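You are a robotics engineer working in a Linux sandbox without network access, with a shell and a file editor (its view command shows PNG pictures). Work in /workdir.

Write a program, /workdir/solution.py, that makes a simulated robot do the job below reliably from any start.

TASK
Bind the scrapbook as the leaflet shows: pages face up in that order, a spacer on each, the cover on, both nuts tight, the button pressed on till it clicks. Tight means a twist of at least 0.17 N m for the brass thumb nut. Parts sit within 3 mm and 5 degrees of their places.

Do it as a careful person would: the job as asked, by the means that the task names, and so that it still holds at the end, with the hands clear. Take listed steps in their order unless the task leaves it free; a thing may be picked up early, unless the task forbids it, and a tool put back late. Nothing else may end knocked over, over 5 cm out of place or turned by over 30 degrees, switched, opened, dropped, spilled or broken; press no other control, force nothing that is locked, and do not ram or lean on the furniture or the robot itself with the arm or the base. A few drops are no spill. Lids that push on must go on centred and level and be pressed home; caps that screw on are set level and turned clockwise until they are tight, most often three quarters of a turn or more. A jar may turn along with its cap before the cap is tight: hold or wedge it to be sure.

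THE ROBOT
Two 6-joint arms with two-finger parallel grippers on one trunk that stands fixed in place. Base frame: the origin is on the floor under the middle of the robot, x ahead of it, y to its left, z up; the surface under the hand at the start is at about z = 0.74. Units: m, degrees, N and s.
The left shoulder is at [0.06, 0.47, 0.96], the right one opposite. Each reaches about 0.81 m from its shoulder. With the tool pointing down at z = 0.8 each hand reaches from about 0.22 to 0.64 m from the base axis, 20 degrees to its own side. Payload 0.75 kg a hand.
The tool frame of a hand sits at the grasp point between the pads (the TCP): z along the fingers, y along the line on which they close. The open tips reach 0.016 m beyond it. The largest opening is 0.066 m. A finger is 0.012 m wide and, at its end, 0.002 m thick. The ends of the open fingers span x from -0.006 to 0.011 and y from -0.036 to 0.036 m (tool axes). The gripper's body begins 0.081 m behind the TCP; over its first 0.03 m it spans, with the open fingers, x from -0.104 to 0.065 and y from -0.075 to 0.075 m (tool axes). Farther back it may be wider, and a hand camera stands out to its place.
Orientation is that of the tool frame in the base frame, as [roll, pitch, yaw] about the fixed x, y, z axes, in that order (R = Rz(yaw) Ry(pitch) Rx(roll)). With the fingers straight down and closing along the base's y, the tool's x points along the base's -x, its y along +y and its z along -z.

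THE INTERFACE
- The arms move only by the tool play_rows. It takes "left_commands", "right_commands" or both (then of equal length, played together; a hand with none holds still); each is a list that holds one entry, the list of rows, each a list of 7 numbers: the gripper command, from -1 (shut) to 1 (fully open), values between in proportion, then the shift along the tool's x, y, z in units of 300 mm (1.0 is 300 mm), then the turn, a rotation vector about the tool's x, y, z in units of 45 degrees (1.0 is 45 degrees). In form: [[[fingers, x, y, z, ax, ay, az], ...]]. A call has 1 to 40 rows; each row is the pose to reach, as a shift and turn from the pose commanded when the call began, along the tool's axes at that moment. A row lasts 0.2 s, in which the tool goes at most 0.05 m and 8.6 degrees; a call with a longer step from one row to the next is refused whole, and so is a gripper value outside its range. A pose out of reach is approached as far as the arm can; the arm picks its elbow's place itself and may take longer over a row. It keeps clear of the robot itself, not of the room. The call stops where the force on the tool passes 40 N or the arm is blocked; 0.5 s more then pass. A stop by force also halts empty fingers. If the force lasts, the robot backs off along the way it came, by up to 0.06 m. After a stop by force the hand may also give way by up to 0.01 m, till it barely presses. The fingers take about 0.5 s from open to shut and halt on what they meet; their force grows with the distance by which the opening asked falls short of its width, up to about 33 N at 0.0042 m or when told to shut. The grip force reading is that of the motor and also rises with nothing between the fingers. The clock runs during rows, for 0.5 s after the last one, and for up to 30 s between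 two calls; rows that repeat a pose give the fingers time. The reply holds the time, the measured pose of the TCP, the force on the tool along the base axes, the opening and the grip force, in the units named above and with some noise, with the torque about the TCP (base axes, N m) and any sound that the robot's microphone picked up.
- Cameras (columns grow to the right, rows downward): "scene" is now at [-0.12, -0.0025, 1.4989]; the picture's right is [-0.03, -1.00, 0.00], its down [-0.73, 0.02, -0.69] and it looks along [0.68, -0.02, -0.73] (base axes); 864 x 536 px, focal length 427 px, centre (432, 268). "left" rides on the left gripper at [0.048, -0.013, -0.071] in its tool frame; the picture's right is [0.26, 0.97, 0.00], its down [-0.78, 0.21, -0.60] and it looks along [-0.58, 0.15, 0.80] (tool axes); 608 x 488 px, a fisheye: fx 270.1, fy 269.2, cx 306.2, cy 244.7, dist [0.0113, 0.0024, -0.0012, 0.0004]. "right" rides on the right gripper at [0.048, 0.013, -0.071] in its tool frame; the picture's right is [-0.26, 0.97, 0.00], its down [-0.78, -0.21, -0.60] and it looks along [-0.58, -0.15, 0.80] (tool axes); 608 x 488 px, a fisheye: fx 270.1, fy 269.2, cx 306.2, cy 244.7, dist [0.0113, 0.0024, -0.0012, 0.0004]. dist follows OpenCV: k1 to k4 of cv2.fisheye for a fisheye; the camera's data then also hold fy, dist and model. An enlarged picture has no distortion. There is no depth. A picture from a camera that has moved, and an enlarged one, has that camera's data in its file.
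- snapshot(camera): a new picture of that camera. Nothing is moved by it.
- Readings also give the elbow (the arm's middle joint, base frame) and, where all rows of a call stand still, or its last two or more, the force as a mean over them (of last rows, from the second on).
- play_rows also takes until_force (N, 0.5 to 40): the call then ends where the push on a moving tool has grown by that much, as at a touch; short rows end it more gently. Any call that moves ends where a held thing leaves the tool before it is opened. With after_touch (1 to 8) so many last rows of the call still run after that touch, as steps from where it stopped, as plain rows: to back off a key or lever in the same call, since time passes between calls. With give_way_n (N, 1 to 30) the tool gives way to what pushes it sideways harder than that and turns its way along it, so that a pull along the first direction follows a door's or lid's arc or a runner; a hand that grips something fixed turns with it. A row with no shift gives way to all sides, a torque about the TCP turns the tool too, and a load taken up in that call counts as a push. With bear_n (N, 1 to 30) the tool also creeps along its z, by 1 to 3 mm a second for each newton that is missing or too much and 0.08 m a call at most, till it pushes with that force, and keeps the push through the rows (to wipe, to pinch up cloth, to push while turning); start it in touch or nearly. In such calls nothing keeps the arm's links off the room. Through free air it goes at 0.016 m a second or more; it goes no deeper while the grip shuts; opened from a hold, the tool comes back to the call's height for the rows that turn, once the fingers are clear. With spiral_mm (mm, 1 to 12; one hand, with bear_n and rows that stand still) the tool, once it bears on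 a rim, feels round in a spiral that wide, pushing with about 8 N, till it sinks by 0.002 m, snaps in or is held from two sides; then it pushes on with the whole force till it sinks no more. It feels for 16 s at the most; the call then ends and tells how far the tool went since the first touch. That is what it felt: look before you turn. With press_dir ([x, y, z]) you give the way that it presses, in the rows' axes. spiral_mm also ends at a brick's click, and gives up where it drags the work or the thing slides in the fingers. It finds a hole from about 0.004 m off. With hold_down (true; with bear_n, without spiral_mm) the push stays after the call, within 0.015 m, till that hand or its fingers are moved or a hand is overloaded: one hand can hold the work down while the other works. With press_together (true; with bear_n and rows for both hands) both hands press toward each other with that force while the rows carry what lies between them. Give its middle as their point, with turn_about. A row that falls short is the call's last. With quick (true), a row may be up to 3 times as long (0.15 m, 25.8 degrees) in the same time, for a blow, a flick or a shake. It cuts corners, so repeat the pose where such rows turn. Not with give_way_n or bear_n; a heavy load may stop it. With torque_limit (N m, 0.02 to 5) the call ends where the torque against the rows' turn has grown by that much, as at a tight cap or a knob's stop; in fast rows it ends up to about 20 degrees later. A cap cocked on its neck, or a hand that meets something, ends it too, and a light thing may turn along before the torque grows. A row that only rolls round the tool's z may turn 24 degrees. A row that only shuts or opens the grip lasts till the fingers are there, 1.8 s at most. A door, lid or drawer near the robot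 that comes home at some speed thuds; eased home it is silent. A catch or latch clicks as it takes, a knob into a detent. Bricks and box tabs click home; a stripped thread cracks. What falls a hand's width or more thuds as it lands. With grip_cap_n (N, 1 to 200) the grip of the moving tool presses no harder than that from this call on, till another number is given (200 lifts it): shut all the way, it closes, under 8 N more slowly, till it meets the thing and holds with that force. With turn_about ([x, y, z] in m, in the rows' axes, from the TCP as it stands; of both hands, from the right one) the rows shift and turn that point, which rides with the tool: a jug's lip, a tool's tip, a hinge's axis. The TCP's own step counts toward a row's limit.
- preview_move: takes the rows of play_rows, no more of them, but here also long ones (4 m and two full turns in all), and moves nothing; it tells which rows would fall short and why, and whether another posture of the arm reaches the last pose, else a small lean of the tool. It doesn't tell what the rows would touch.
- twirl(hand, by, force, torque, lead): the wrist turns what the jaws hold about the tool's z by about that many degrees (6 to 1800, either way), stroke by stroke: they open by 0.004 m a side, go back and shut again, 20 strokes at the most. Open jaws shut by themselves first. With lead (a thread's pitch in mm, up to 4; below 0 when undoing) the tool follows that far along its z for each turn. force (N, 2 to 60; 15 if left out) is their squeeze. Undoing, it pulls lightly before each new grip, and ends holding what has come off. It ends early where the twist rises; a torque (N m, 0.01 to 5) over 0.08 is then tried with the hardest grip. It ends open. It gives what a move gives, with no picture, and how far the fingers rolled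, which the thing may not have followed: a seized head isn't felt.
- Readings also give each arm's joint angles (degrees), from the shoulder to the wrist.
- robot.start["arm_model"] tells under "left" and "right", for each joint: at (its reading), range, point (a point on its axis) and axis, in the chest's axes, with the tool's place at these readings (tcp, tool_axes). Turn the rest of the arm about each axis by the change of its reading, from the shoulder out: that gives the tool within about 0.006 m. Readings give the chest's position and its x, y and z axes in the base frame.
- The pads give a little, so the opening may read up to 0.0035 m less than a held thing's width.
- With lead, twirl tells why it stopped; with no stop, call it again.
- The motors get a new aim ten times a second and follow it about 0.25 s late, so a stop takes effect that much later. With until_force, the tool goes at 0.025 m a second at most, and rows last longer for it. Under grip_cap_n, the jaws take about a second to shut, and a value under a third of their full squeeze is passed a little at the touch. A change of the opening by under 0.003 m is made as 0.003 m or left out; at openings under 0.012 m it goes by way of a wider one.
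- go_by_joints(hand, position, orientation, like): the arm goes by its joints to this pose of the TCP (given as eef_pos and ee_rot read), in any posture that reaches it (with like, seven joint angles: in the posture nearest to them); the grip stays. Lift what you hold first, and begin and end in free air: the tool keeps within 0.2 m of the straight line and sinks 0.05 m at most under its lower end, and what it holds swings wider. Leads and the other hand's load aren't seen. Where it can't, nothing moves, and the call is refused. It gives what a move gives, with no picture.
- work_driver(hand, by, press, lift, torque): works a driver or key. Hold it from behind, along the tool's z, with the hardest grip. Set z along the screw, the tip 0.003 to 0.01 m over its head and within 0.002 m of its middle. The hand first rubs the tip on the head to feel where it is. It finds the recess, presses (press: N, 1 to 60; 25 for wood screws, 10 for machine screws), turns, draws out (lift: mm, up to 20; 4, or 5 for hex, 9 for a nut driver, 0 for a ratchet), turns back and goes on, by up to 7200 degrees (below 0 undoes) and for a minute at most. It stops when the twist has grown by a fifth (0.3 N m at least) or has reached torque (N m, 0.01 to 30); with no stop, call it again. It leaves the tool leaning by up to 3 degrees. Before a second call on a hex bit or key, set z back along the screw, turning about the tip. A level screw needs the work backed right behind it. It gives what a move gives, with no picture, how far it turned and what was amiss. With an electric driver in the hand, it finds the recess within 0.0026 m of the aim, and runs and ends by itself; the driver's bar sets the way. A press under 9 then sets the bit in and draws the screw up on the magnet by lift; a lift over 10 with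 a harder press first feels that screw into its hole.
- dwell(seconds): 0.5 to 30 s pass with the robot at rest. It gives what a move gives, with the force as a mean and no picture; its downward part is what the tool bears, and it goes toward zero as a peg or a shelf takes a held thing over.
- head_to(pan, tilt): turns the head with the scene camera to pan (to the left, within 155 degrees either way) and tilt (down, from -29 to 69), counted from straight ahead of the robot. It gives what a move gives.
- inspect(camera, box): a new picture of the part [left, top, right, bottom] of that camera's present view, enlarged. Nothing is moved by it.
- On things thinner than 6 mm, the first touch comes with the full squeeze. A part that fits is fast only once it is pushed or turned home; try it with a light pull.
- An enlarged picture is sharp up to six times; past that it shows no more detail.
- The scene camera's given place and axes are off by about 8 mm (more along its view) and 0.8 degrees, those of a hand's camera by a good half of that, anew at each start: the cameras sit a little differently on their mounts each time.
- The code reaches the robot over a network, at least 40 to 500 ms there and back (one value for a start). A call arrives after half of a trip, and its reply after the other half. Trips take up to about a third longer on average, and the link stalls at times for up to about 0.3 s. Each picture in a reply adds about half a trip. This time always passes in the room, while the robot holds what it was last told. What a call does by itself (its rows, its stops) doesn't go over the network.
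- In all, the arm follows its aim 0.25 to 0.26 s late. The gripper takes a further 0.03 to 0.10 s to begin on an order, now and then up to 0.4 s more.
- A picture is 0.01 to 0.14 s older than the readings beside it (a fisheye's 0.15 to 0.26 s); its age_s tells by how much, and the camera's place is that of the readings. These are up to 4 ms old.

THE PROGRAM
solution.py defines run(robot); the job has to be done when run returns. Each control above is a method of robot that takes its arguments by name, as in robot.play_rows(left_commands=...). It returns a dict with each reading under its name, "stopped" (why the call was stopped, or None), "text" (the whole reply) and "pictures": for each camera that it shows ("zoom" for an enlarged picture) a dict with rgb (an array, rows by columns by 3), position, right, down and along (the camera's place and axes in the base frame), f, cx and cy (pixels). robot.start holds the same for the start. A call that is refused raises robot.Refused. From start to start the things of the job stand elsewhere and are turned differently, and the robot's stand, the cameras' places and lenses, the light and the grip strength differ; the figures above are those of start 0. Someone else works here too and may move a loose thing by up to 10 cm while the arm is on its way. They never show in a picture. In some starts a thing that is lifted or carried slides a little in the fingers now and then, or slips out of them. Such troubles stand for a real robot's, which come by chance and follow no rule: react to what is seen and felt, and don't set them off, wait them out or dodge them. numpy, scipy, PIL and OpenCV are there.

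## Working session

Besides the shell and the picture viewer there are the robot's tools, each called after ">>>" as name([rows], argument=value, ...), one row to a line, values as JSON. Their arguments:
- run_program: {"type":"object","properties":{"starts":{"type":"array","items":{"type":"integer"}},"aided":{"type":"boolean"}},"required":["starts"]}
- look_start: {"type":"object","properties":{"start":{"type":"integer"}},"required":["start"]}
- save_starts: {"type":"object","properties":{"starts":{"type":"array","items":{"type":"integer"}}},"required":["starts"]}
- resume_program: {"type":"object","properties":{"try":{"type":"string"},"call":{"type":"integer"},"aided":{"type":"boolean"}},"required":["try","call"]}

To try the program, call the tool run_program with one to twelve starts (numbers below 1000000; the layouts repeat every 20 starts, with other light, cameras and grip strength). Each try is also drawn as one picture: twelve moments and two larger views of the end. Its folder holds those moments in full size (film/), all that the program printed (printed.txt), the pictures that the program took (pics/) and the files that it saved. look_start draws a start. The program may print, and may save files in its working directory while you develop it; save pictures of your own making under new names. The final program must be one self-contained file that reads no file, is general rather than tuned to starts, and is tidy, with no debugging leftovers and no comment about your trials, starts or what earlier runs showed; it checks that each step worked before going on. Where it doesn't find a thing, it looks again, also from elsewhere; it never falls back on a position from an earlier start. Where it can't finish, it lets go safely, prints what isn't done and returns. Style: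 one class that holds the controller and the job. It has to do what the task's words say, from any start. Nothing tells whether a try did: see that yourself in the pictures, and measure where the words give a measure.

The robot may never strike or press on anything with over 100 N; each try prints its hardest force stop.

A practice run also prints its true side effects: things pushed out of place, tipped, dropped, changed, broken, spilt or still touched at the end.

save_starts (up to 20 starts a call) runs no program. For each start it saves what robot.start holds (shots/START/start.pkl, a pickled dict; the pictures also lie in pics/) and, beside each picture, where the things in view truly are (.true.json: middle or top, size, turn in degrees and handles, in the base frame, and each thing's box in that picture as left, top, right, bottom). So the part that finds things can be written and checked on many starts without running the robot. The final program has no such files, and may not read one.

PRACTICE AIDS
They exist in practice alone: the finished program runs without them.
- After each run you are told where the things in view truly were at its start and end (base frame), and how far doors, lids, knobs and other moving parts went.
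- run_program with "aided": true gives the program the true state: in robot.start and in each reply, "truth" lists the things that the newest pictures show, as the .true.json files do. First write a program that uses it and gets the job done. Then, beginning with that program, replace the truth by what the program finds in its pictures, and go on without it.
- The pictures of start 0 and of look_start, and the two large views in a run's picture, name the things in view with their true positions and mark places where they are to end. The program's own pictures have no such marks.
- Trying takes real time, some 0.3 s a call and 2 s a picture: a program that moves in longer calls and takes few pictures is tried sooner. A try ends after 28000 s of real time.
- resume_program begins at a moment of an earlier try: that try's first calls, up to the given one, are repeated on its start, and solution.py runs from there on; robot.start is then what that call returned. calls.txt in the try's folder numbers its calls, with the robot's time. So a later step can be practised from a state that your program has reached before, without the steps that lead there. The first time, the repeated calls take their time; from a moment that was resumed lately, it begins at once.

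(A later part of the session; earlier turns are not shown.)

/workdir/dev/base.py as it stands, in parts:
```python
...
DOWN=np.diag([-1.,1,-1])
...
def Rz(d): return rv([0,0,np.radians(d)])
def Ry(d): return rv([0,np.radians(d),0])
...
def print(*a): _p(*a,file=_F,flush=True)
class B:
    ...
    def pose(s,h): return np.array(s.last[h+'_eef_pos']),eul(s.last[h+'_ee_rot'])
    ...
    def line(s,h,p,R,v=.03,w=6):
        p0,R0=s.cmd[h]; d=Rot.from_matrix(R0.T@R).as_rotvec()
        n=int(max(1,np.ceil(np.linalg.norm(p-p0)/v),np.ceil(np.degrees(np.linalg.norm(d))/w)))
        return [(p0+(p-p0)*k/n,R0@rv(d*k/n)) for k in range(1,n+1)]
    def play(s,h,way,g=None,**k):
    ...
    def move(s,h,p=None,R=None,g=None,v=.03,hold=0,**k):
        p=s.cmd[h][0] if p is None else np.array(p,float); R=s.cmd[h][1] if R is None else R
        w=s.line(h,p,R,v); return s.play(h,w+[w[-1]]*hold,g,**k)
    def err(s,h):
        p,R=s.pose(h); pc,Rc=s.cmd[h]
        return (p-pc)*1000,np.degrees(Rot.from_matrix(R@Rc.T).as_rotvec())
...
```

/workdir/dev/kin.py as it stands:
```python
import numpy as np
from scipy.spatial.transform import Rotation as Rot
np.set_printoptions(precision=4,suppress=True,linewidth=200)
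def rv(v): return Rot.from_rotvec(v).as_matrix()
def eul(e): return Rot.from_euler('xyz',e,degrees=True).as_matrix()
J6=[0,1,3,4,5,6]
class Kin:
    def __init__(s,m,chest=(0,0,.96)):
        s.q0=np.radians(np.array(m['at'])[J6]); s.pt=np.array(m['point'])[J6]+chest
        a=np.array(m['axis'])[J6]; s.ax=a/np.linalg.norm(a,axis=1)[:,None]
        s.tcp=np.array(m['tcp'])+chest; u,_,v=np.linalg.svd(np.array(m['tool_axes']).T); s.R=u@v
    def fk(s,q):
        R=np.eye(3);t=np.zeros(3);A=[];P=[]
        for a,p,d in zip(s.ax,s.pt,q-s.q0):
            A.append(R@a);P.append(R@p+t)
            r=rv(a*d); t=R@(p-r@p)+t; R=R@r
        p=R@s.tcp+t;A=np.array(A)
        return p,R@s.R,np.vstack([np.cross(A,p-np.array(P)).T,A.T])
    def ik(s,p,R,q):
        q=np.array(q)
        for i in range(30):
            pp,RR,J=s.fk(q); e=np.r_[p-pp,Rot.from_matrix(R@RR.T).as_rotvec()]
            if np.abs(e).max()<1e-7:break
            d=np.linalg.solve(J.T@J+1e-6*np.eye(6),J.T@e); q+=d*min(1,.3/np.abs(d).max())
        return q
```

```bash
cd /workdir; cat runs/008_start21/out.txt | sed 's/  */ /g'
```

```text
arrive t 4.4 p [416.4 79.9 881.9] [179.8, -0.4, -179.7] q [47.5 39.9 63.6 0.3 76.9 47.7] F [-6.7, 6.9, -0.4]
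zero1 t 5.2 p [416.7 79.6 881.7] [179.9, -0.4, -179.7] q [47.5 40. 63.6 0.3 76.8 47.7] F [-5.8, 6.2, 0.2]
zero1 t 6.0 p [416.8 79.5 881.8] [179.9, -0.4, -179.7] q [47.5 40. 63.6 0.3 76.8 47.7] F [-4.8, 6.7, 0.8]
zero1 t 6.9 p [416.9 79.4 881.8] [179.9, -0.4, -179.7] q [47.5 40. 63.6 0.3 76.8 47.7] F [-5.9, 7.0, 0.5]
zero1 t 7.7 p [417.1 79.5 881.6] [179.9, -0.3, -179.7] q [47.5 40. 63.5 0.3 76.8 47.7] F [-5.6, 5.9, 0.0]
zero3 t 8.9 p [417.2 79.4 881.6] [-180.0, -0.3, -179.7] q [47.5 40. 63.5 0.3 76.8 47.7] F [-6.0, 5.1, 0.8]
zero3 t 10.1 p [417.3 79.3 881.6] [-180.0, -0.3, -179.7] q [47.5 40. 63.5 0.3 76.7 47.7] F [-5.4, 5.6, 0.5]
zero3 t 11.3 p [417.4 79.2 881.6] [-180.0, -0.3, -179.7] q [47.5 40.1 63.4 0.3 76.7 47.7] F [-4.4, 5.2, 0.7]
zero3 t 12.5 p [417.5 79.1 881.5] [-180.0, -0.3, -179.7] q [47.5 40.1 63.4 0.3 76.7 47.7] F [-4.6, 5.1, 1.2]
zero10 t 15.1 p [417.8 78.9 881.3] [-180.0, -0.3, -179.7] q [47.5 40.1 63.4 0.2 76.7 47.6] F [-3.7, 3.9, 1.2]
zero10 t 17.8 p [418. 78.8 881.2] [-180.0, -0.2, -179.7] q [47.5 40.1 63.3 0.2 76.7 47.6] F [-2.8, 3.8, 0.1]
zero10 t 20.4 p [418.1 78.7 881. ] [-180.0, -0.2, -179.7] q [47.5 40.2 63.3 0.2 76.7 47.6] F [-2.7, 2.4, -0.2]
dwell t 21.5 p [418.1 78.7 881. ] [-180.0, -0.2, -179.7] q [47.5 40.2 63.3 0.2 76.7 47.6] F [-2.0, 2.1, 0.9]
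dwell t 22.6 p [418.2 78.6 880.9] [-180.0, -0.2, -179.7] q [47.5 40.2 63.3 0.2 76.7 47.6] F [-1.5, 2.9, 0.7]
y+.5 t 23.4 p [418.2 78.6 880.9] [-180.0, -0.2, -179.7] q [47.5 40.2 63.3 0.2 76.7 47.6] F [-2.7, 2.5, 0.6]
y+.5 t 24.2 p [418.2 78.6 880.9] [-180.0, -0.2, -179.9] q [47.5 40.2 63.3 0.2 76.7 47.5] F [-3.8, 3.8, -0.7]
y+.5 t 25.0 p [418.3 78.6 880.9] [-179.9, -0.2, -179.9] q [47.5 40.2 63.2 0.2 76.7 47.5] F [-3.5, 3.2, -0.1]
y+.5 t 25.8 p [418.7 79.1 881. ] [-179.9, -0.2, -179.9] q [47.4 40.2 63.3 0.2 76.7 47.4] F [-0.8, -0.2, 1.1]
dwell t 27.4 p [418.8 79.2 880.9] [-180.0, -0.2, -179.9] q [47.4 40.2 63.3 0.2 76.7 47.4] F [0.4, -0.3, 0.3]
y+.5 t 28.2 p [418.8 79.2 880.7] [-179.9, -0.2, -179.9] q [47.4 40.2 63.3 0.2 76.6 47.4] F [3.7, -4.1, 1.5]
y+.5 t 29.0 p [418.8 79.3 880.5] [-180.0, -0.2, -179.9] q [47.4 40.2 63.3 0.2 76.6 47.4] F [2.9, -3.7, 0.6]
y+.5 t 29.9 p [418.8 80.8 878.8] [179.9, -0.3, -179.9] q [47.2 40.2 63.7 0.2 76.4 47.3] F [4.1, -3.9, 1.2]
y+.5 t 30.7 p [418.7 81.2 878.4] [179.9, -0.4, -179.9] q [47.2 40.2 63.7 0.2 76.4 47.2] F [4.8, -5.3, 0.9]
dwell t 32.3 p [418.9 81.3 878.2] [179.9, -0.4, -179.9] q [47.2 40.2 63.8 0.2 76.4 47.2] F [4.0, -5.3, 0.9]
y+.5 t 33.1 p [418.9 81.4 878.1] [179.9, -0.4, -179.9] q [47.2 40.2 63.8 0.2 76.4 47.2] F [4.4, -4.9, 0.5]
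y+.5 t 33.9 p [418.6 82. 877.1] [179.8, -0.4, -179.9] q [47.2 40.2 64.1 0.2 76.2 47.1] F [3.8, -2.7, 1.0]
y+.5 t 34.7 p [419. 82.3 877.1] [179.8, -0.4, -179.9] q [47.1 40.2 64.1 0.2 76.2 47.1] F [2.6, -2.9, 0.5]
y+.5 t 35.5 p [419. 83. 876.2] [179.7, -0.5, -179.9] q [47.1 40.2 64.2 0.2 76.2 47.1] F [6.2, -5.4, 0.4]
dwell t 37.1 p [418.9 83.2 876.2] [179.7, -0.5, -179.9] q [47.1 40.2 64.3 0.2 76.2 47.1] F [5.0, -5.4, 0.4]
y+.5 t 37.9 p [419.3 84.1 876.1] [179.7, -0.5, -179.9] q [47. 40.2 64.3 0.2 76.1 47. ] F [6.2, -6.3, -0.6]
y+.5 t 38.7 p [419. 84.4 875.4] [179.7, -0.6, -179.9] q [47. 40.1 64.5 0.2 76. 47. ] F [4.2, -4.6, 0.1]
z-2 t 40.0 p [418.7 85.2 873.3] [179.6, -0.6, -179.9] q [46.9 40.1 64.9 0.2 75.7 47. ] F [4.0, -3.6, -0.7]
z-2 t 41.2 p [419.2 84.8 872.8] [179.8, -0.5, -179.9] q [46.9 40.1 65. 0.2 75.4 46.9] F [5.1, -5.4, 0.9]
z-2 t 42.4 p [419. 84.9 871.4] [179.8, -0.4, -179.9] q [46.9 40.1 65.3 0.2 75. 46.9] F [5.0, -5.2, 0.0]
z-2 t 43.6 p [418.9 85. 870.1] [179.9, -0.4, -179.9] q [46.9 40.1 65.6 0.2 74.7 46.9] F [4.5, -5.5, 0.7]
dwell t 45.2 p [418.8 85.2 869.9] [179.9, -0.4, -179.9] q [46.9 40.1 65.7 0.2 74.7 46.9] F [4.6, -4.4, 0.5]
z-2 t 46.4 p [419.2 85.2 868.8] [180.0, -0.3, -179.9] q [46.9 40.1 65.9 0.2 74.2 46.9] F [3.9, -5.0, 0.3]
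z-2 t 47.6 p [419.6 84.8 868.6] [-179.9, -0.2, -179.8] q [46.9 40.1 66. 0.2 74. 46.9] F [1.3, -1.5, 1.6]
z-2 t 48.8 p [419.7 84.7 868.5] [-179.9, -0.1, -179.8] q [46.9 40.1 66. 0.2 74. 46.9] F [-0.7, 0.0, 2.1]
z-2 t 50.0 p [420.2 84.1 868. ] [-179.7, 0.1, -179.8] q [46.9 40.1 66. 0.2 73.6 46.9] F [2.6, -2.0, 2.9]
dwell t 51.6 p [420.1 84.2 867.6] [-179.7, 0.0, -179.8] q [46.9 40.1 66.1 0.2 73.6 46.9] F [0.9, -0.6, 2.4]
z-2 t 52.8 p [420.4 84. 866.6] [-179.6, 0.1, -179.8] q [46.9 40.1 66.2 0.2 73.3 46.9] F [-0.1, -0.4, 2.4]
z-2 t 54.0 p [420.4 84.1 865.1] [-179.6, 0.2, -179.8] q [46.9 40.2 66.4 0.2 73. 46.9] F [0.9, -0.2, 2.9]
z-2 t 55.3 p [420.7 83.9 863. ] [-179.6, 0.2, -179.8] q [46.9 40.4 66.5 0.2 72.7 46.9] F [-0.4, 0.2, 3.4]
z-2 t 56.5 p [420.8 83.7 861. ] [-179.6, 0.2, -179.8] q [46.9 40.6 66.5 0.2 72.5 46.9] F [-0.3, -0.7, 2.4]
dwell t 58.1 p [420.7 83.8 860.6] [-179.6, 0.1, -179.8] q [46.9 40.6 66.5 0.2 72.5 46.9] F [-0.5, 0.4, 1.7]
z-2 t 59.3 p [420.4 83.8 858.8] [-179.5, 0.2, -179.8] q [46.9 40.7 66.9 0.2 72. 46.9] F [2.1, -0.6, 2.5]
z-2 t 60.5 p [420.5 84.1 856.8] [-179.5, 0.2, -179.8] q [46.9 40.7 67.2 0.2 71.7 46.9] F [1.2, -1.4, 2.9]
```

```bash
cd /workdir/dev; cat > e3.py <<'E'
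def run(robot):
    b=B(robot); st=robot.start
    def rec(h,tag):
        print(tag,'p',(b.pose(h)[0]*1000).round(1),b.last[h+'_ee_rot'],'F',b.last[h+'_wrist_force'],b.last[h+'_moment'])
    b.move('right',[.30,-.47,1.05],DOWN,v=.045)
    h='left'
    b.move(h,[.43,.07,.88],DOWN); b.last=robot.dwell(seconds=30);rec(h,'arrive')
    p0,R0=b.cmd[h];u=np.array([1,-1,0])/2**.5
    for d in (0,.2,.4,.6,.8,1,1.2,1.4,1,.6,.2,-.2,-.6,-1,-1.4,0):
        b.move(h,p0+u*d/1000,hold=4); rec(h,f'r {d}')
    for d in (.1,.2,.3,.4,.5,.6,.7,.8,.4,0,-.4,-.8,0):
        b.move(h,p0,rv(np.array([1,1,0])/2**.5*np.radians(d))@R0,hold=4); rec(h,f'pitch {d}')
    print(b.last['text'])
    for i in range(4):
        b.move(h,p0-u*.01+[0,0,.03],hold=2); rec(h,'A')
        b.move(h,p0,hold=2); rec(h,'B')
E
(cat base.py kin.py e3.py) > ../solution.py
```

```text
(no output)
```

>>> run_program(starts=[21])

```text
start 21: the program ran to its end; ended at 93 s after 40 calls; force stops 0; side effects: none; picture: runs/009_start21/film.png
truly, at the start (base frame, m): green leaf page middle [0.56, 0.33, 0.763], turned -90.0 degrees; spacer strip middle [0.344, -0.074, 0.755], turned 72.0 degrees; red heart page middle [0.56, 0.16, 0.763], turned -90.0 degrees; spacer strip middle [0.41, -0.225, 0.755], turned -93.0 degrees; blue domino page middle [0.41, 0.33, 0.763], turned -90.0 degrees; spacer strip middle [0.41, -0.28, 0.755], turned -90.0 degrees; yellow house page middle [0.56, -0.2, 0.763], turned -90.0 degrees; spacer strip middle [0.41, -0.335, 0.755], turned -87.0 degrees; pink tile page middle [0.41, 0.16, 0.763], turned -90.0 degrees; spacer strip middle [0.385, -0.448, 0.755], turned 30.0 degrees; black front cover middle [0.56, -0.37, 0.763], turned -90.0 degrees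; brass thumb nut middle [0.394, 0.013, 0.757], turned -23.0 degrees; brass thumb nut middle [0.452, 0.003, 0.757], turned 107.0 degrees; orange cover button middle [0.454, -0.121, 0.756], turned 175.0 degrees; glue book project board middle [0.485, -0.02, 0.749], turned -90.0 degrees; back cover with posts middle [0.545, -0.02, 0.788], turned -90.0 degrees
truly, at the end (base frame, m): green leaf page middle [0.56, 0.33, 0.763], turned -90.0 degrees; spacer strip middle [0.344, -0.074, 0.755], turned 72.0 degrees; red heart page middle [0.56, 0.16, 0.763], turned -90.0 degrees; spacer strip middle [0.41, -0.225, 0.755], turned -93.0 degrees; blue domino page middle [0.41, 0.33, 0.763], turned -90.0 degrees; spacer strip middle [0.41, -0.28, 0.755], turned -90.0 degrees; yellow house page middle [0.56, -0.2, 0.763], turned -90.0 degrees; spacer strip middle [0.41, -0.335, 0.755], turned -87.0 degrees; pink tile page middle [0.41, 0.16, 0.763], turned -90.0 degrees; spacer strip middle [0.385, -0.448, 0.755], turned 30.0 degrees; black front cover middle [0.56, -0.37, 0.763], turned -90.0 degrees; brass thumb nut middle [0.394, 0.013, 0.757], turned -23.0 degrees; brass thumb nut middle [0.452, 0.003, 0.757], turned 107.0 degrees; orange cover button middle [0.454, -0.121, 0.756], turned 175.0 degrees; glue book project board middle [0.485, -0.02, 0.749], turned -90.0 degrees; back cover with posts middle [0.545, -0.02, 0.788], turned -90.0 degrees
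```

```bash
cd /workdir; cat runs/009_start21/out.txt | sed 's/  */ /g'
```

```text
arrive p [428.4 68.4 880.2] [-179.8, -0.2, 180.0] F [-1.2, 1.8, -0.9] [-0.01, -0.02, 0.0]
r 0 p [428.4 68.4 880.1] [-179.9, -0.2, 180.0] F [-1.3, 1.9, 0.2] [0.01, 0.01, 0.0]
r 0.2 p [428.4 68.4 880.1] [-179.9, -0.2, 180.0] F [-4.5, 5.2, 0.0] [-0.13, -0.16, 0.0]
r 0.4 p [428.6 68.4 881. ] [-179.9, -0.2, 180.0] F [-6.9, 8.0, -0.6] [-0.12, -0.11, 0.01]
r 0.6 p [428.8 68.3 881.1] [-179.8, -0.2, 180.0] F [-5.8, 7.1, -1.8] [-0.11, -0.09, -0.02]
r 0.8 p [428.9 68.2 881.2] [-179.8, -0.2, 180.0] F [-7.2, 6.7, -0.2] [-0.08, -0.1, 0.01]
r 1 p [429. 68.1 881.2] [-179.8, -0.2, 179.9] F [-6.6, 5.6, -0.7] [-0.05, -0.13, -0.01]
r 1.2 p [429. 68.1 881.4] [-179.8, -0.1, 179.9] F [-4.9, 5.6, 0.5] [-0.09, -0.08, 0.0]
r 1.4 p [429.1 68.1 881.4] [-179.8, -0.1, 179.9] F [-3.9, 5.5, -0.9] [-0.06, -0.11, 0.0]
r 1 p [429.1 68.1 881.3] [-179.8, -0.2, 179.9] F [-1.8, 1.1, 0.3] [-0.03, -0.05, 0.03]
r 0.6 p [429.1 68.2 881.2] [-179.8, -0.2, 179.9] F [-1.3, 2.3, 0.1] [-0.01, -0.02, 0.03]
r 0.2 p [429.2 68.2 881.1] [-179.8, -0.2, 179.9] F [-2.8, 1.6, 0.7] [0.01, -0.03, 0.05]
r -0.2 p [429.2 68.2 881. ] [-179.8, -0.2, 179.9] F [-1.8, 0.9, 0.6] [0.04, -0.02, 0.0]
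r -0.6 p [429.2 68.2 880.7] [-179.9, -0.2, 179.9] F [3.4, -3.3, 1.2] [0.08, 0.02, 0.03]
r -1 p [428.9 68.6 879.8] [-179.9, -0.3, 179.9] F [3.4, -4.8, 1.3] [0.12, 0.1, 0.0]
r -1.4 p [428.8 68.8 879.6] [180.0, -0.3, 179.9] F [4.0, -3.9, 1.0] [0.11, 0.09, 0.0]
r 0 p [428.8 68.8 879.6] [180.0, -0.3, 179.9] F [-2.1, 3.4, -1.4] [-0.04, -0.06, -0.02]
pitch 0.1 p [428.9 68.8 879.6] [180.0, -0.3, 179.9] F [-1.9, 1.7, -0.1] [-0.08, -0.06, 0.01]
pitch 0.2 p [428.9 68.7 879.5] [-179.9, -0.3, 179.9] F [2.3, -3.8, 1.2] [0.15, 0.13, 0.0]
pitch 0.3 p [428.9 68.8 879.3] [180.0, -0.3, 179.9] F [1.0, -1.9, 1.7] [0.11, 0.06, 0.01]
pitch 0.4 p [428.9 68.7 879.1] [180.0, -0.3, 180.0] F [1.8, -1.5, 0.9] [0.12, 0.07, 0.0]
pitch 0.5 p [428.1 69.6 881.7] [179.7, -0.6, 179.9] F [-8.5, 8.6, -1.5] [-0.05, -0.14, -0.01]
pitch 0.6 p [428.3 69.5 881.3] [179.7, -0.6, 179.9] F [-8.2, 8.3, -1.5] [-0.1, -0.11, 0.01]
pitch 0.7 p [428.6 69.2 882. ] [179.7, -0.6, 179.9] F [-8.3, 7.8, -0.4] [-0.09, -0.12, -0.01]
pitch 0.8 p [428.6 69.4 881.9] [179.7, -0.6, 179.9] F [-7.1, 7.7, 0.0] [-0.09, -0.08, -0.03]
pitch 0.4 p [428.7 69.3 881.9] [179.7, -0.6, 179.9] F [-6.1, 6.8, -0.7] [-0.09, -0.09, 0.0]
pitch 0 p [429.6 68.5 878.4] [-179.9, -0.3, 179.9] F [3.7, -4.3, 1.9] [0.07, 0.12, -0.01]
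pitch -0.4 p [428.5 69.9 873.9] [179.9, -0.4, 179.9] F [6.8, -7.7, -0.4] [0.07, 0.17, 0.02]
pitch -0.8 p [428.5 70. 870.5] [-179.9, -0.2, 180.0] F [8.5, -9.0, -0.1] [0.14, 0.12, 0.03]
pitch 0 p [428.2 70.1 876.4] [179.8, -0.6, 179.9] F [-4.8, 5.2, -1.6] [-0.17, -0.04, 0.08]
t: 81.8
left_eef_pos: [0.4282, 0.0701, 0.8764]
left_ee_rot: [179.8, -0.6, 179.9]
left_wrist_force: [-4.8, 5.2, -1.6]
left_mean force: [-3.92, 4.58, -2.07]
left_moment: [-0.17, -0.04, 0.08]
left_finger_gap: 0.066
left_grip_force: 0.0
left_joint angles: [47.3, 44.0, 0.0, 57.3, 0.3, 79.3, 47.1]
left_elbow: [0.2299, 0.2849, 1.1338]
right_eef_pos: [0.2971, -0.4705, 1.0497]
right_ee_rot: [179.2, -0.2, 179.8]
right_wrist_force: [1.0, 0.4, -0.2]
right_mean force: [0.29, 0.04, 0.14]
right_moment: [-0.01, 0.0, 0.0]
right_finger_gap: 0.066
right_grip_force: 0.2
right_joint angles: [-0.8, -23.0, 0.0, 114.9, 0.8, 88.3, -0.6]
right_elbow: [-0.002, -0.469, 1.2591]
left joints allow a turn about the tool's z of: [220.0, -120.0]
chest position: [-0.0001, -0.0, 0.96]
chest axes: [[1.0, 0.0, 0.0], [0.0, 1.0, 0.0], [0.0, 0.0, 1.0]]
head pan, tilt: [-11.3, 46.5]
A p [422.8 75.8 899.5] [179.5, -0.8, 179.9] F [9.2, -9.6, -1.0] [-0.19, -0.1, 0.01]
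B p [427.7 70.5 883.2] [180.0, -0.4, 179.9] F [-6.9, 7.9, 0.3] [0.07, 0.13, -0.01]
A p [422.8 75.7 900.2] [179.5, -0.8, 179.9] F [8.0, -9.1, -1.2] [-0.2, -0.08, 0.01]
B p [428.3 70.3 882.4] [179.9, -0.4, 179.9] F [-7.6, 8.2, 0.7] [0.08, 0.18, 0.02]
A p [423. 75.4 899.1] [179.5, -0.8, 179.9] F [9.1, -9.7, -1.3] [-0.16, -0.14, -0.02]
B p [427.8 70.6 881.6] [-180.0, -0.4, 179.9] F [-6.7, 7.9, 0.1] [0.1, 0.14, -0.02]
A p [423.1 75.7 898.5] [179.5, -0.9, 179.9] F [9.4, -10.2, -0.6] [-0.13, -0.08, 0.02]
B p [428.5 69.5 882.1] [-180.0, -0.4, 179.9] F [-7.7, 7.9, -0.6] [0.04, 0.11, -0.04]
```

```bash
mkdir -p /workdir/src; cd /workdir/src; cat > 00_geom.py <<'E'
"""Binds the scrapbook: stacks pages and spacers on the posts, adds the cover, the nuts and the button."""
from types import SimpleNamespace as Record

import cv2
import numpy as np
from scipy.optimize import least_squares
from scipy.spatial.transform import Rotation

HANDS = ('left', 'right')
JOINTS = [0, 1, 3, 4, 5, 6]
MM = 0.001
DEG = np.pi / 180


# ---------------------------------------------------------------- poses

def pose(position=(0, 0, 0), turn=(0, 0, 0)):
    """4 x 4 pose from a position and a rotation vector or matrix."""
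    out = np.eye(4)
    turn = np.asarray(turn, float)
    out[:3, :3] = turn if turn.ndim == 2 else cv2.Rodrigues(turn)[0]
    out[:3, 3] = position
    return out


def step(twist):
    return pose(twist[:3], twist[3:])


def twist_of(frame):
    return np.r_[frame[:3, 3], Rotation.from_matrix(frame[:3, :3]).as_rotvec()]


def inverse(frame):
    return pose(-frame[:3, :3].T @ frame[:3, 3], frame[:3, :3].T)


def carry(frame, points):
    return np.asarray(points) @ frame[:3, :3].T + frame[:3, 3]


def shifted(frame, x=0.0, y=0.0, z=0.0):
    """The frame moved along the base axes."""
    return pose((x, y, z)) @ frame


def flat(position, yaw):
    return pose(position, (0, 0, yaw))


def yaw_of(frame):
    return np.arctan2(frame[1, 0] - frame[0, 1], frame[0, 0] + frame[1, 1])


def tilt_of(frame):
    return np.arccos(np.clip(frame[2, 2], -1, 1))


def wrapped(angle, period=2 * np.pi):
    return (angle + period / 2) % period - period / 2


def squared_up(axes):
    u, _, v = np.linalg.svd(np.array(axes, float))
    return u @ v


def hand_down(position, yaw=0.0, lean=0.0):
    """Tool pose with the fingers down, leaning so that they point towards the yaw."""
    return flat(position, yaw) @ pose(turn=(0, np.pi - lean, 0))


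def between(start, end, part):
    change = twist_of(inverse(start) @ end)
    return start @ step(change * part)


# ---------------------------------------------------------------- kinematics

def chain(arm, q):
    """Tool pose and Jacobian of the arm model at the joint angles q."""
    frame, axes, points = np.eye(4), [], []
    for axis, point, angle in zip(arm.axes, arm.points, q - arm.home):
        axes.append(frame[:3, :3] @ axis)
        points.append(carry(frame, point))
        turn = cv2.Rodrigues(axis * angle)[0]
        frame = frame @ pose(point - turn @ point, turn)
    tool = frame @ arm.tool
    axes = np.array(axes)
    return tool, np.vstack([np.cross(axes, tool[:3, 3] - np.array(points)).T, axes.T])


def solve(arm, goal, q):
    """Joint angles near q at which the arm model has the goal pose."""
    q = np.array(q)
    for _ in range(40):
        tool, jacobian = chain(arm, q)
        miss = np.r_[goal[:3, 3] - tool[:3, 3], twist_of(pose(turn=goal[:3, :3] @ tool[:3, :3].T))[3:]]
        if np.abs(miss).max() < 1e-5:
            break
        change = np.linalg.solve(jacobian.T @ jacobian + 1e-5 * np.eye(6), jacobian.T @ miss)
        q += change * min(1, 0.3 / np.abs(change).max())
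    return q


def true_tool(arm, q, errors=None):
    """Where the tool truly is at the readings q. The errors: joint offsets, base, camera mount."""
    errors = arm.errors if errors is None else errors
    return arm.base @ step(errors[6:12]) @ inverse(arm.base) @ chain(arm, q + errors[:6])[0]


def true_camera(arm, q, errors=None):
    errors = arm.errors if errors is None else errors
    return true_tool(arm, q, errors) @ arm.mount @ step(errors[12:18])


def readings_for(arm, goal, q):
    """The readings near q at which the tool truly has the goal pose."""
    nominal = arm.base @ inverse(step(arm.errors[6:12])) @ inverse(arm.base) @ goal
    return solve(arm, nominal, q + arm.errors[:6]) - arm.errors[:6]


def camera_pose(picture):
    return pose(picture['position'], squared_up([picture['right'], picture['down'], picture['along']]).T)


def read_pose(reply, hand):
    return pose(reply[hand + '_eef_pos'], Rotation.from_euler('xyz', reply[hand + '_ee_rot'], degrees=True).as_matrix())


def new_arm(start, hand):
    model, chest = start['arm_model'][hand], pose(start['chest position'], squared_up(start['chest axes']).T)
    axes = np.array(model['axis'])[JOINTS] @ chest[:3, :3].T
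    points = carry(chest, np.array(model['point'])[JOINTS])
    tool = chest @ pose(model['tcp'], squared_up(model['tool_axes']).T)
    home = np.radians(model['at'])[JOINTS]
    return Record(hand=hand, side=1 if hand == 'left' else -1, axes=axes / np.linalg.norm(axes, axis=1)[:, None],
                  points=points, tool=tool, home=home, base=pose(points[1]), q=home.copy(), aim=home.copy(),
                  limits=np.radians(model['range'])[JOINTS], errors=np.zeros(18), sightings=[], grip=1.0,
                  mount=inverse(tool) @ camera_pose(start['pictures'][hand]))
E
cd ../dev; cat > e4.py <<'E'
import pickle
np.set_printoptions(precision=2,suppress=True,linewidth=200)
_F=open('out.txt','w')
def log(*a): print(*a,file=_F,flush=True)
PLAY=np.radians([.15,.85,.45,.18,.2,.17])
DEAD=np.radians([.03,.05,.08,.1,.1,.1])
class C:
    def __init__(s,r):
        s.r=r;s.last=r.start;s.arms={h:new_arm(r.start,h) for h in HANDS};s.take(r.start)
        for a in s.arms.values(): a.aim=a.q.copy()
    def take(s,rep):
        s.last=rep
        for h,a in s.arms.items(): a.q=solve(a,read_pose(rep,h),np.radians(rep[h+'_joint angles'])[JOINTS])
    def tool(s,a): return true_tool(a,a.q)
    def go(s,a,goal,pace=.025,hold=2,start=None):
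        here=s.tool(a);ch=twist_of(inverse(here)@goal)
        n=int(max(1,np.ceil(np.linalg.norm(ch[:3])/pace),np.ceil(np.linalg.norm(ch[3:])/(5*DEG))))
        q=a.q;aims=[];lead=np.clip(a.aim-a.q,-PLAY,PLAY);a.aim=a.q+lead
        for k in range(1,n+1):
            nq=readings_for(a,between(here,goal,k/n),q)
            sg=np.clip((nq-q)*n/DEAD,-1,1); sg*=np.abs(sg)
            aims.append(nq+sg*PLAY);q=nq
        aims+=[aims[-1]]*hold
        back=inverse(chain(a,a.aim)[0]);q0=a.q
        rows=[[a.grip,*map(float,twist_of(back@chain(a,x)[0])/([.3]*3+[45*DEG]*3))] for x in aims]
        s.take(s.r.play_rows(**{a.hand+'_commands':[rows]}))
        slid=((a.q-q0)*sg>.15*DEG)&(np.abs(sg)==1)
        raw=aims[-1]-a.q
        a.aim=np.where(slid,a.q+sg*PLAY,aims[-1])
        t=s.tool(a);e=np.r_[(t[:3,3]-goal[:3,3])*1000,twist_of(pose(turn=t[:3,:3]@goal[:3,:3].T))[3:]/DEG]
        log('  ',e.round(1),'dq',((a.q-q)/DEG).round(2),'sg',sg.round(1))
def run(robot):
    c=C(robot);L,R=c.arms['left'],c.arms['right']
    c.go(R,hand_down([.3,-.47,1.05]))
    for a,pick,P,ln in((L,[.455,.36,.79],[.44,.008,.85],7),(L,[.28,0,.79],[.44,.08,.85],0),(R,[.455,-.17,.79],[.44,.008,.85],13)):
        log('hover');g=hand_down(pick,0,ln*DEG)
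        for i in range(3): c.go(a,shifted(g,z=.04))
        log('down')
        for z in (0.01,0,0): c.go(a,shifted(g,z=z))
        log('up');c.go(a,shifted(g,z=.08))
        log('look');g=hand_down(P,0,ln*DEG)
        for i in range(2): c.go(a,shifted(g,y=-.02,z=.012))
        log('over')
        for z in (.012,.008,.004,.004,.004): c.go(a,shifted(g,z=z))
        log('thread')
        for z in np.arange(-.002,-.07,-.008): c.go(a,shifted(g,z=z),pace=.004)
        c.go(a,shifted(g,z=.05))
        if P[1]>.05: c.go(a,hand_down([.3,.47,1.05]))
E
cat ../src/00_geom.py e4.py > ../solution.py
```

```text
(no output)
```

>>> run_program(starts=[21])

```text
start 21: the program ran to its end; ended at 121 s after 74 calls; force stops 0; side effects: none; picture: runs/010_start21/film.png
truly, at the start (base frame, m): green leaf page middle [0.56, 0.33, 0.763], turned -90.0 degrees; spacer strip middle [0.344, -0.074, 0.755], turned 72.0 degrees; red heart page middle [0.56, 0.16, 0.763], turned -90.0 degrees; spacer strip middle [0.41, -0.225, 0.755], turned -93.0 degrees; blue domino page middle [0.41, 0.33, 0.763], turned -90.0 degrees; spacer strip middle [0.41, -0.28, 0.755], turned -90.0 degrees; yellow house page middle [0.56, -0.2, 0.763], turned -90.0 degrees; spacer strip middle [0.41, -0.335, 0.755], turned -87.0 degrees; pink tile page middle [0.41, 0.16, 0.763], turned -90.0 degrees; spacer strip middle [0.385, -0.448, 0.755], turned 30.0 degrees; black front cover middle [0.56, -0.37, 0.763], turned -90.0 degrees; brass thumb nut middle [0.394, 0.013, 0.757], turned -23.0 degrees; brass thumb nut middle [0.452, 0.003, 0.757], turned 107.0 degrees; orange cover button middle [0.454, -0.121, 0.756], turned 175.0 degrees; glue book project board middle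 [0.485, -0.02, 0.749], turned -90.0 degrees; back cover with posts middle [0.545, -0.02, 0.788], turned -90.0 degrees
truly, at the end (base frame, m): green leaf page middle [0.56, 0.33, 0.763], turned -90.0 degrees; spacer strip middle [0.344, -0.074, 0.755], turned 72.0 degrees; red heart page middle [0.56, 0.16, 0.763], turned -90.0 degrees; spacer strip middle [0.41, -0.225, 0.755], turned -93.0 degrees; blue domino page middle [0.41, 0.33, 0.763], turned -90.0 degrees; spacer strip middle [0.41, -0.28, 0.755], turned -90.0 degrees; yellow house page middle [0.56, -0.2, 0.763], turned -90.0 degrees; spacer strip middle [0.41, -0.335, 0.755], turned -87.0 degrees; pink tile page middle [0.41, 0.16, 0.763], turned -90.0 degrees; spacer strip middle [0.385, -0.448, 0.755], turned 30.0 degrees; black front cover middle [0.56, -0.37, 0.763], turned -90.0 degrees; brass thumb nut middle [0.394, 0.013, 0.757], turned -23.0 degrees; brass thumb nut middle [0.452, 0.003, 0.757], turned 107.0 degrees; orange cover button middle [0.454, -0.121, 0.756], turned 175.0 degrees; glue book project board middle [0.485, -0.02, 0.749], turned -90.0 degrees; back cover with posts middle [0.545, -0.02, 0.788], turned -90.0 degrees
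```

```bash
cd /workdir; cat runs/010_start21/out.txt | sed 's/  */ /g;s/\[ /[/g;s/ \]/]/g;s/0\././g;s/ sg.*//'
```

```text
 [-1.9 -.7 .9 .8 -. -.1] dq [-.84 -.37 .12 .8 .25 -.76]
hover
 [-1. -4.1 -4. -.7 .5 .2] dq [.22 .64 -.13 1.1 -.24 -.27]
 [-1.3 1.2 1.1 -.1 .3 .1] dq [-.2 -.25 .11 .3 .39 -.32]
 [2.1 -1.1 -1.8 -.2 -.1 -.1] dq [-.02 .48 -.36 .25 -.29 -.3]
down
 [-1.8 .9 .8 .4 .1 .] dq [.13 -.28 .29 -.58 .23 .59]
 [.5 -1.8 .8 -.5 -.1 -.2] dq [-. -.08 -.05 .77 -.12 -.73]
 [.1 -.3 -.4 -. . -.3] dq [.02 .07 -.03 .05 -.06 -.32]
up
 [.7 -.5 1.8 -.1 -.1 .1] dq [.01 -.12 -.22 .08 .21 .05]
look
 [.5 5.7 -7.5 1.1 -.1 .] dq [-.12 -1.78 4.98 -.73 -2.38 .07]
 [-3.5 7. -17.7 1.2 .9 -.2] dq [-.14 -9.88 23.17 .1 -11.75 .85]
over
 [1.1 -.4 16.3 -1. -.8 .4] dq [-.04 -1.71 .28 -.06 .19 .32]
 [-.6 -1.6 -4.9 .3 .1 -.4] dq [.17 .93 -.89 -.09 .23 -.21]
 [-.1 -.3 1.2 -.2 -.1 .5] dq [.02 -.22 .2 . -.15 .52]
 [.9 -1.1 3.2 -. -.1 .] dq [.02 .45 -1.47 -.07 .96 -.07]
 [-.5 1.1 -2.5 .1 -. -.2] dq [-.01 -.32 1.11 -.06 -.72 -.13]
thread
 [.8 -1.3 3.1 -.5 -.5 -.2] dq [.04 -.5 .42 -.09 -.63 -.05]
 [-.9 1.2 -1.5 -. .1 .1] dq [-.03 -.43 1.11 .06 -.62 .13]
 [.9 -.3 -4. .2 -.1 -.1] dq [.01 .65 -.49 -.2 -.06 -.03]
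 [-.7 1. 1.9 .5 .3 -.] dq [.02 .18 -.74 -.04 1.13 -.13]
 [-. . 2. -. . -.2] dq [-.01 -.15 -.1 .02 .22 -.23]
 [.3 .3 .7 -.3 -.3 .2] dq [-.02 -.56 1. -.09 -.84 .25]
 [1.2 -1.3 .6 -.1 -.1 -.3] dq [-.02 .39 -.89 .02 .32 -.37]
 [-.9 1.5 -2.1 .4 .3 .] dq [-.02 .16 .06 . .27 .]
 [.3 .2 -.3 .1 . .3] dq [-.01 .17 -.28 -.08 .22 .3]
 [-.6 .2 3. -.5 -.1 .3] dq [-.03 -1.08 1.55 .2 -.88 .41]
hover
 [.6 1.2 -1.9 .4 -.5 -.1] dq [.12 .1 .21 -.68 -.16 .29]
 [2.4 .2 2.3 -.1 -.1 -.] dq [-.23 -.12 -.26 -.05 .24 -.21]
 [.3 .3 -1.2 -.2 .2 .] dq [-.15 .01 .24 .29 -.34 -.26]
down
 [-1.8 .5 -1. .2 -. -.] dq [.19 -.01 .24 -.09 -.05 .23]
 [-1. .8 -.5 .3 .1 -.1] dq [.08 .04 .03 -.04 .24 -.]
 [1.1 -.7 -.2 -.1 .1 .2] dq [-.13 .2 -.34 .15 .1 .]
up
 [1.7 -1.1 .9 -.4 -. .1] dq [-.18 .04 -.25 .18 -.15 -.14]
look
 [.4 2. -.6 -.2 -. .] dq [-.22 -.45 .96 .14 -.66 -.24]
 [-2.6 -3.1 -.3 .1 .3 -.1] dq [.36 .44 -.77 .16 .61 .23]
over
 [1.2 1.8 -1.5 -. .1 .1] dq [-.25 .04 .22 .07 -.19 -.17]
 [-1.6 -2. .3 -.2 -.3 -.] dq [.3 -.24 .38 -.08 -.5 .31]
 [.7 -.8 .8 .1 .1 -.3] dq [.01 .33 -.78 . .59 -.29]
 [1.6 -1.7 2.9 -.4 -.4 .2] dq [.01 -.09 -.4 -.01 -.07 .21]
 [-.5 -.5 .5 . .1 -.3] dq [.05 .03 -.16 .07 .2 -.27]
thread
 [-.6 1. -.3 . .1 -.1] dq [-.05 -.19 .42 .07 -.16 -.17]
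 [-.1 .8 -.4 .1 .2 .1] dq [-.08 .05 -.02 .08 .18 .]
 [.7 -.5 -1.1 -.1 -.1 .2] dq [-.02 .16 -.09 -. -.21 .19]
 [.8 -.4 1.7 -.2 -.1 .2] dq [-.06 -.11 -.14 .07 .03 .12]
 [-1.2 1.3 .1 .4 .4 -.] dq [-.01 .04 -.1 .01 .62 -.01]
 [.1 .4 -. -. -.1 .] dq [-.01 -.1 .2 -.08 -.17 .02]
 [-.2 .3 -2. .1 .1 .1] dq [-.01 .21 -. . -.07 .09]
 [.4 -.8 .9 -.1 -. .1] dq [. .05 -.29 .08 .16 .07]
 [1.1 -1.6 1.7 -.4 -.2 .1] dq [-.01 -.07 -.22 .15 -.14 .03]
 [1.4 -1.2 -.1 -. . -.] dq [-.02 .5 -.9 -. .4 -.02]
 [-4.4 1.7 2.3 -1.2 -.8 .1] dq [-1.44 -1.38 .66 1.22 -.05 -1.39]
hover
 [.4 -1. -1.5 -1.2 .7 .] dq [.06 1.68 -.81 -.5 .46 .22]
 [.8 -.8 1.8 .2 -.4 .] dq [-.1 -.38 .35 -.19 -.41 .03]
 [-1.1 -1.1 -1.2 -.1 .3 -.2] dq [-.05 .03 .17 .14 .11 .08]
down
 [.4 .6 .2 .2 .1 .2] dq [-.08 .03 -.12 .38 -.04 -.56]
 [-.5 -.7 -.2 -.1 .1 -.1] dq [-.01 -.03 .09 -.02 .1 .11]
 [1.8 2. 2.1 . -.4 .2] dq [.14 .02 -.48 -.32 .17 .11]
up
 [-2.7 -.4 1.5 .3 .1 -.1] dq [.07 -.59 .67 .28 -.18 .11]
look
 [-1.6 1.5 -4.2 -.5 .1 .3] dq [.28 .71 -.56 -.2 .3 -.04]
 [2.5 -2.4 -3.1 -.3 .1 -.4] dq [-.3 .39 -.17 -.1 .08 .07]
over
 [-3.8 3. 2.1 .1 -.4 .5] dq [.54 -.52 .68 -.29 -.45 .12]
 [5. -3.2 .8 .4 .1 -.6] dq [-.66 -.12 .07 .31 -.22 -.03]
 [-3.4 -.3 -5.1 -.9 -. -.] dq [.42 .29 .41 -.56 .1 .47]
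 [3.3 1.4 2.2 .7 .1 .3] dq [-.36 .45 -1.31 .58 .24 -.71]
 [-2.5 -.6 -1. -.3 . -.2] dq [.23 -.38 .94 -.23 -.23 .47]
thread
 [2.5 -. 3.4 . -.1 .2] dq [-.18 .35 -1.33 . .83 -.55]
 [-2.4 -2.2 -7.2 -.3 .3 .] dq [.04 -.35 2.02 .02 -1.24 .24]
 [1.4 2. 6.7 .2 -.2 -.3] dq [.03 .35 -1.95 -.03 1.36 .03]
 [-.1 -.1 -1.9 .3 -.2 -.] dq [. -.37 1.13 -.06 -1.08 .26]
 [.6 .9 2.8 -. -. -.1] dq [.01 .26 -1.06 .03 .8 -.05]
 [-.7 -1.9 -.8 -.4 .1 -.1] dq [. -.17 .49 -.15 .09 .11]
 [.4 1.5 -.2 .3 . .2] dq [-.01 .22 -.39 .19 -.1 -.2]
 [-.5 -1.6 -1.2 -.5 .2 .2] dq [-.02 .1 .01 -.07 .36 -.27]
 [-.2 -.5 -1.1 -.2 .1 .1] dq [-. .15 -.1 -.01 .16 -.09]
 [-1.8 -.1 -5. . .3 -.] dq [.06 -.5 1.88 .22 -1.18 .29]
```

```bash
cd /workdir/dev; cat > e3.py <<'E'
def run(robot):
    b=B(robot); st=robot.start
    def rec(h,tag):
        e=b.err(h);print(tag,e[0].round(1),e[1].round(2))
    b.move('right',[.30,-.47,1.05],DOWN,v=.045)
    h='left'
    b.move(h,[.40,.30,.90],DOWN)
    p0,R0=b.cmd[h]
    def via(p,R,pa,Ra):
        b.move(h,pa,Ra); w=b.line(h,p,R,.004,.8); b.play(h,w+[w[-1]]*2)
    for k in range(14):
        via(p0,Ry(k*.15)@R0,p0,Ry(-5)@R0); rec(h,f'pitch {k}')
    for k in range(14):
        via(p0,Rz(k*.15)@R0,p0,Rz(-5)@R0); rec(h,f'yaw {k}')
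    for k in range(14):
        via(p0+[0,k*.0002,0],R0,p0+[0,-.02,0],R0); rec(h,f'y {k}')
    for k in range(10):
        b.move(h,p0+[0,.0026+(k+1)*.0005,0],hold=2); rec(h,f'y on {k}')
    for k in range(14):
        b.move(h,p0+[0,.0076-(k+1)*.0005,0],hold=2); rec(h,f'y back {k}')
    b.move(h,R=Rz(3)@R0)
    for k in range(10):
        b.move(h,R=Rz(.15)@b.cmd[h][1],hold=2); rec(h,f'yaw on {k}')
    for k in range(10):
        b.move(h,R=Rz(-.15)@b.cmd[h][1],hold=2); rec(h,f'yaw back {k}')
E
(cat base.py kin.py e3.py) > ../solution.py
```

```text
(no output)
```

>>> run_program(starts=[21])

```text
start 21: the program ran to its end; ended at 200 s after 131 calls; force stops 0; side effects: none; picture: runs/011_start21/film.png
truly, at the start (base frame, m): green leaf page middle [0.56, 0.33, 0.763], turned -90.0 degrees; spacer strip middle [0.344, -0.074, 0.755], turned 72.0 degrees; red heart page middle [0.56, 0.16, 0.763], turned -90.0 degrees; spacer strip middle [0.41, -0.225, 0.755], turned -93.0 degrees; blue domino page middle [0.41, 0.33, 0.763], turned -90.0 degrees; spacer strip middle [0.41, -0.28, 0.755], turned -90.0 degrees; yellow house page middle [0.56, -0.2, 0.763], turned -90.0 degrees; spacer strip middle [0.41, -0.335, 0.755], turned -87.0 degrees; pink tile page middle [0.41, 0.16, 0.763], turned -90.0 degrees; spacer strip middle [0.385, -0.448, 0.755], turned 30.0 degrees; black front cover middle [0.56, -0.37, 0.763], turned -90.0 degrees; brass thumb nut middle [0.394, 0.013, 0.757], turned -23.0 degrees; brass thumb nut middle [0.452, 0.003, 0.757], turned 107.0 degrees; orange cover button middle [0.454, -0.121, 0.756], turned 175.0 degrees; glue book project board middle [0.485, -0.02, 0.749], turned -90.0 degrees; back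 cover with posts middle [0.545, -0.02, 0.788], turned -90.0 degrees
truly, at the end (base frame, m): green leaf page middle [0.56, 0.33, 0.763], turned -90.0 degrees; spacer strip middle [0.344, -0.074, 0.755], turned 72.0 degrees; red heart page middle [0.56, 0.16, 0.763], turned -90.0 degrees; spacer strip middle [0.41, -0.225, 0.755], turned -93.0 degrees; blue domino page middle [0.41, 0.33, 0.763], turned -90.0 degrees; spacer strip middle [0.41, -0.28, 0.755], turned -90.0 degrees; yellow house page middle [0.56, -0.2, 0.763], turned -90.0 degrees; spacer strip middle [0.41, -0.335, 0.755], turned -87.0 degrees; pink tile page middle [0.41, 0.16, 0.763], turned -90.0 degrees; spacer strip middle [0.385, -0.448, 0.755], turned 30.0 degrees; black front cover middle [0.56, -0.37, 0.763], turned -90.0 degrees; brass thumb nut middle [0.394, 0.013, 0.757], turned -23.0 degrees; brass thumb nut middle [0.452, 0.003, 0.757], turned 107.0 degrees; orange cover button middle [0.454, -0.121, 0.756], turned 175.0 degrees; glue book project board middle [0.485, -0.02, 0.749], turned -90.0 degrees; back cover with posts middle [0.545, -0.02, 0.788], turned -90.0 degrees
```

```bash
cd /workdir; cat runs/011_start21/out.txt | sed 's/  */ /g;s/\[ /[/g;s/ \]/]/g;s/0\././g'
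```

```text
pitch 0 [-3. -2.2 .] [-.6 .2 -.2]
pitch 1 [-2.3 -1.6 .2] [-.5 .35 -.3]
pitch 2 [-2.1 -1.8 -.3] [-.5 -.1 -.3]
pitch 3 [-2.1 -2. .4] [-.5 .25 -.19]
pitch 4 [-2.9 -1.4 -.3] [-.3 . -.3]
pitch 5 [-2.4 -1.3 -.4] [-.4 .05 -.19]
pitch 6 [-3.6 -2.1 .2] [-.4 .2 -.29]
pitch 7 [-2.8 -1.4 .9] [-.3 .05 -.19]
pitch 8 [-2.8 -1.8 -.2] [-.5 .2 -.09]
pitch 9 [-3. -1.6 .] [-.8 .05 -.28]
pitch 10 [-2.3 -1.5 -.2] [-.4 . -.09]
pitch 11 [-2.4 -1.6 -.1] [-.8 .15 -.28]
pitch 12 [-2.8 -2.1 .] [-.4 .2 -.19]
pitch 13 [-1.8 -2.5 .7] [-.6 .15 -.08]
yaw 0 [-.2 -1.6 -4.4] [-.4 .7 -.4]
yaw 1 [-.2 -1.6 -4.3] [-.5 .6 -.35]
yaw 2 [-1.2 -1.7 -4.3] [-.5 .8 -.4]
yaw 3 [-.7 -1.6 -4.2] [-.5 .6 -.35]
yaw 4 [-1.2 -1.8 -4.] [-.51 .7 -.1]
yaw 5 [-1.7 -1.4 -3.8] [-.41 .8 -.25]
yaw 6 [-1.5 -1.3 -3.7] [-.51 .69 -.5]
yaw 7 [-1.4 -.7 -3.4] [-.31 .7 -.25]
yaw 8 [-1.1 -1.1 -3.2] [-.41 .59 .]
yaw 9 [-1.4 -.7 -2.4] [-.32 .69 -.05]
yaw 10 [-1.3 -1.2 -2.1] [-.41 .59 -.3]
yaw 11 [-.7 -1.5 -2.] [-.51 .39 -.05]
yaw 12 [-1.2 -1.9 -2.1] [-.62 .58 -.5]
yaw 13 [-.4 -1.5 -1.7] [-.41 .39 -.15]
y 0 [-1. -3.2 -5.2] [-.3 1. -.3]
y 1 [-.6 -3. -5.5] [-.3 1. -.3]
y 2 [-.6 -3.1 -4.8] [-.3 1. -.3]
y 3 [-1.1 -3.2 -4.9] [-.3 1. -.3]
y 4 [-.5 -2.1 -4.8] [-.3 1. -.3]
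y 5 [-.3 -3.3 -5.6] [-.4 1. -.3]
y 6 [.1 -2.5 -4.5] [-.4 .9 -.3]
y 7 [-1.1 -3.2 -4.9] [-.4 1. -.3]
y 8 [-.3 -3. -5.5] [-.4 1. -.3]
y 9 [-.5 -2.9 -4.7] [-.4 1. -.2]
y 10 [-.7 -4.2 -4.6] [-.4 1. -.2]
y 11 [-.7 -2.5 -4.8] [-.4 1. -.2]
y 12 [-1.1 -3.5 -4.7] [-.4 1. -.3]
y 13 [-1.4 -3.1 -5.1] [-.4 1. -.3]
y on 0 [-1. -2.9 -5.] [-.4 1. -.3]
y on 1 [-1.2 -3.3 -5.] [-.4 1. -.2]
y on 2 [-1.1 -3. -5.] [-.4 1. -.2]
y on 3 [-1.2 -3.4 -5.] [-.4 1. -.2]
y on 4 [-1. -3.2 -5.1] [-.4 1. -.2]
y on 5 [-.7 -3. -4.9] [-.4 1. -.2]
y on 6 [-.2 -2.1 -4.7] [-.4 1. -.2]
y on 7 [-.3 -2.6 -4.6] [-.4 1. -.2]
y on 8 [-.4 -3. -4.6] [-.4 1. -.2]
y on 9 [-1. -2.7 -4.9] [-.4 1. -.2]
y back 0 [-1.1 -2.1 -4.8] [-.4 1. -.2]
y back 1 [-1.2 -1.6 -4.7] [-.4 1. -.2]
y back 2 [-1.2 -1.1 -4.6] [-.4 1. -.2]
y back 3 [-1.1 -.6 -4.5] [-.5 .9 -.2]
y back 4 [-.8 -.5 -4.3] [-.5 .9 -.2]
y back 5 [-1. -.4 -4.1] [-.5 .9 -.1]
y back 6 [-.9 . -3.9] [-.5 .9 -.1]
y back 7 [-1. .5 -3.6] [-.5 .8 -.1]
y back 8 [-1.2 .3 -3.2] [-.5 .8 -.1]
y back 9 [-1.3 .3 -3.] [-.5 .8 -.1]
y back 10 [-1.3 -.1 -3.1] [-.5 .8 -.2]
y back 11 [-1.1 . -2.7] [-.6 .7 -.2]
y back 12 [-1.3 -.1 -2.5] [-.6 .7 -.2]
y back 13 [-1.5 -.3 -2.6] [-.6 .7 -.2]
yaw on 0 [-1.2 -1. -2.4] [-.53 .47 -.15]
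yaw on 1 [-1.2 -1. -2.4] [-.53 .47 -.3]
yaw on 2 [-1.5 -1.3 -2.3] [-.53 .57 -.15]
yaw on 3 [-1.5 -1.3 -2.2] [-.53 .47 -.3]
yaw on 4 [-1.4 -1.4 -2.1] [-.63 .46 -.45]
yaw on 5 [-1.3 -1.4 -2.] [-.63 .46 -.6]
yaw on 6 [-1.2 -.7 -1.9] [-.33 .48 -.25]
yaw on 7 [-1.5 -1. -2.] [-.44 .57 -.1]
yaw on 8 [-1.5 -1. -2.] [-.44 .57 -.25]
yaw on 9 [-1.8 -.8 -1.9] [-.45 .67 -.4]
yaw back 0 [-1.7 -.9 -1.8] [-.45 .67 -.25]
yaw back 1 [-1.7 -.9 -1.7] [-.44 .57 -.1]
yaw back 2 [-.7 -1.5 -1.7] [-.63 .36 .05]
yaw back 3 [-.7 -1.5 -1.7] [-.63 .36 .2]
yaw back 4 [-.9 -1.8 -1.7] [-.72 .35 -.15]
yaw back 5 [-1. -1.8 -1.7] [-.72 .36 .]
yaw back 6 [-.8 -1.2 -1.7] [-.52 .37 -.05]
yaw back 7 [-.8 -1.2 -1.7] [-.52 .37 .1]
yaw back 8 [-.9 -1.5 -1.6] [-.62 .37 -.25]
yaw back 9 [-.9 -1.5 -1.6] [-.62 .37 -.1]
```

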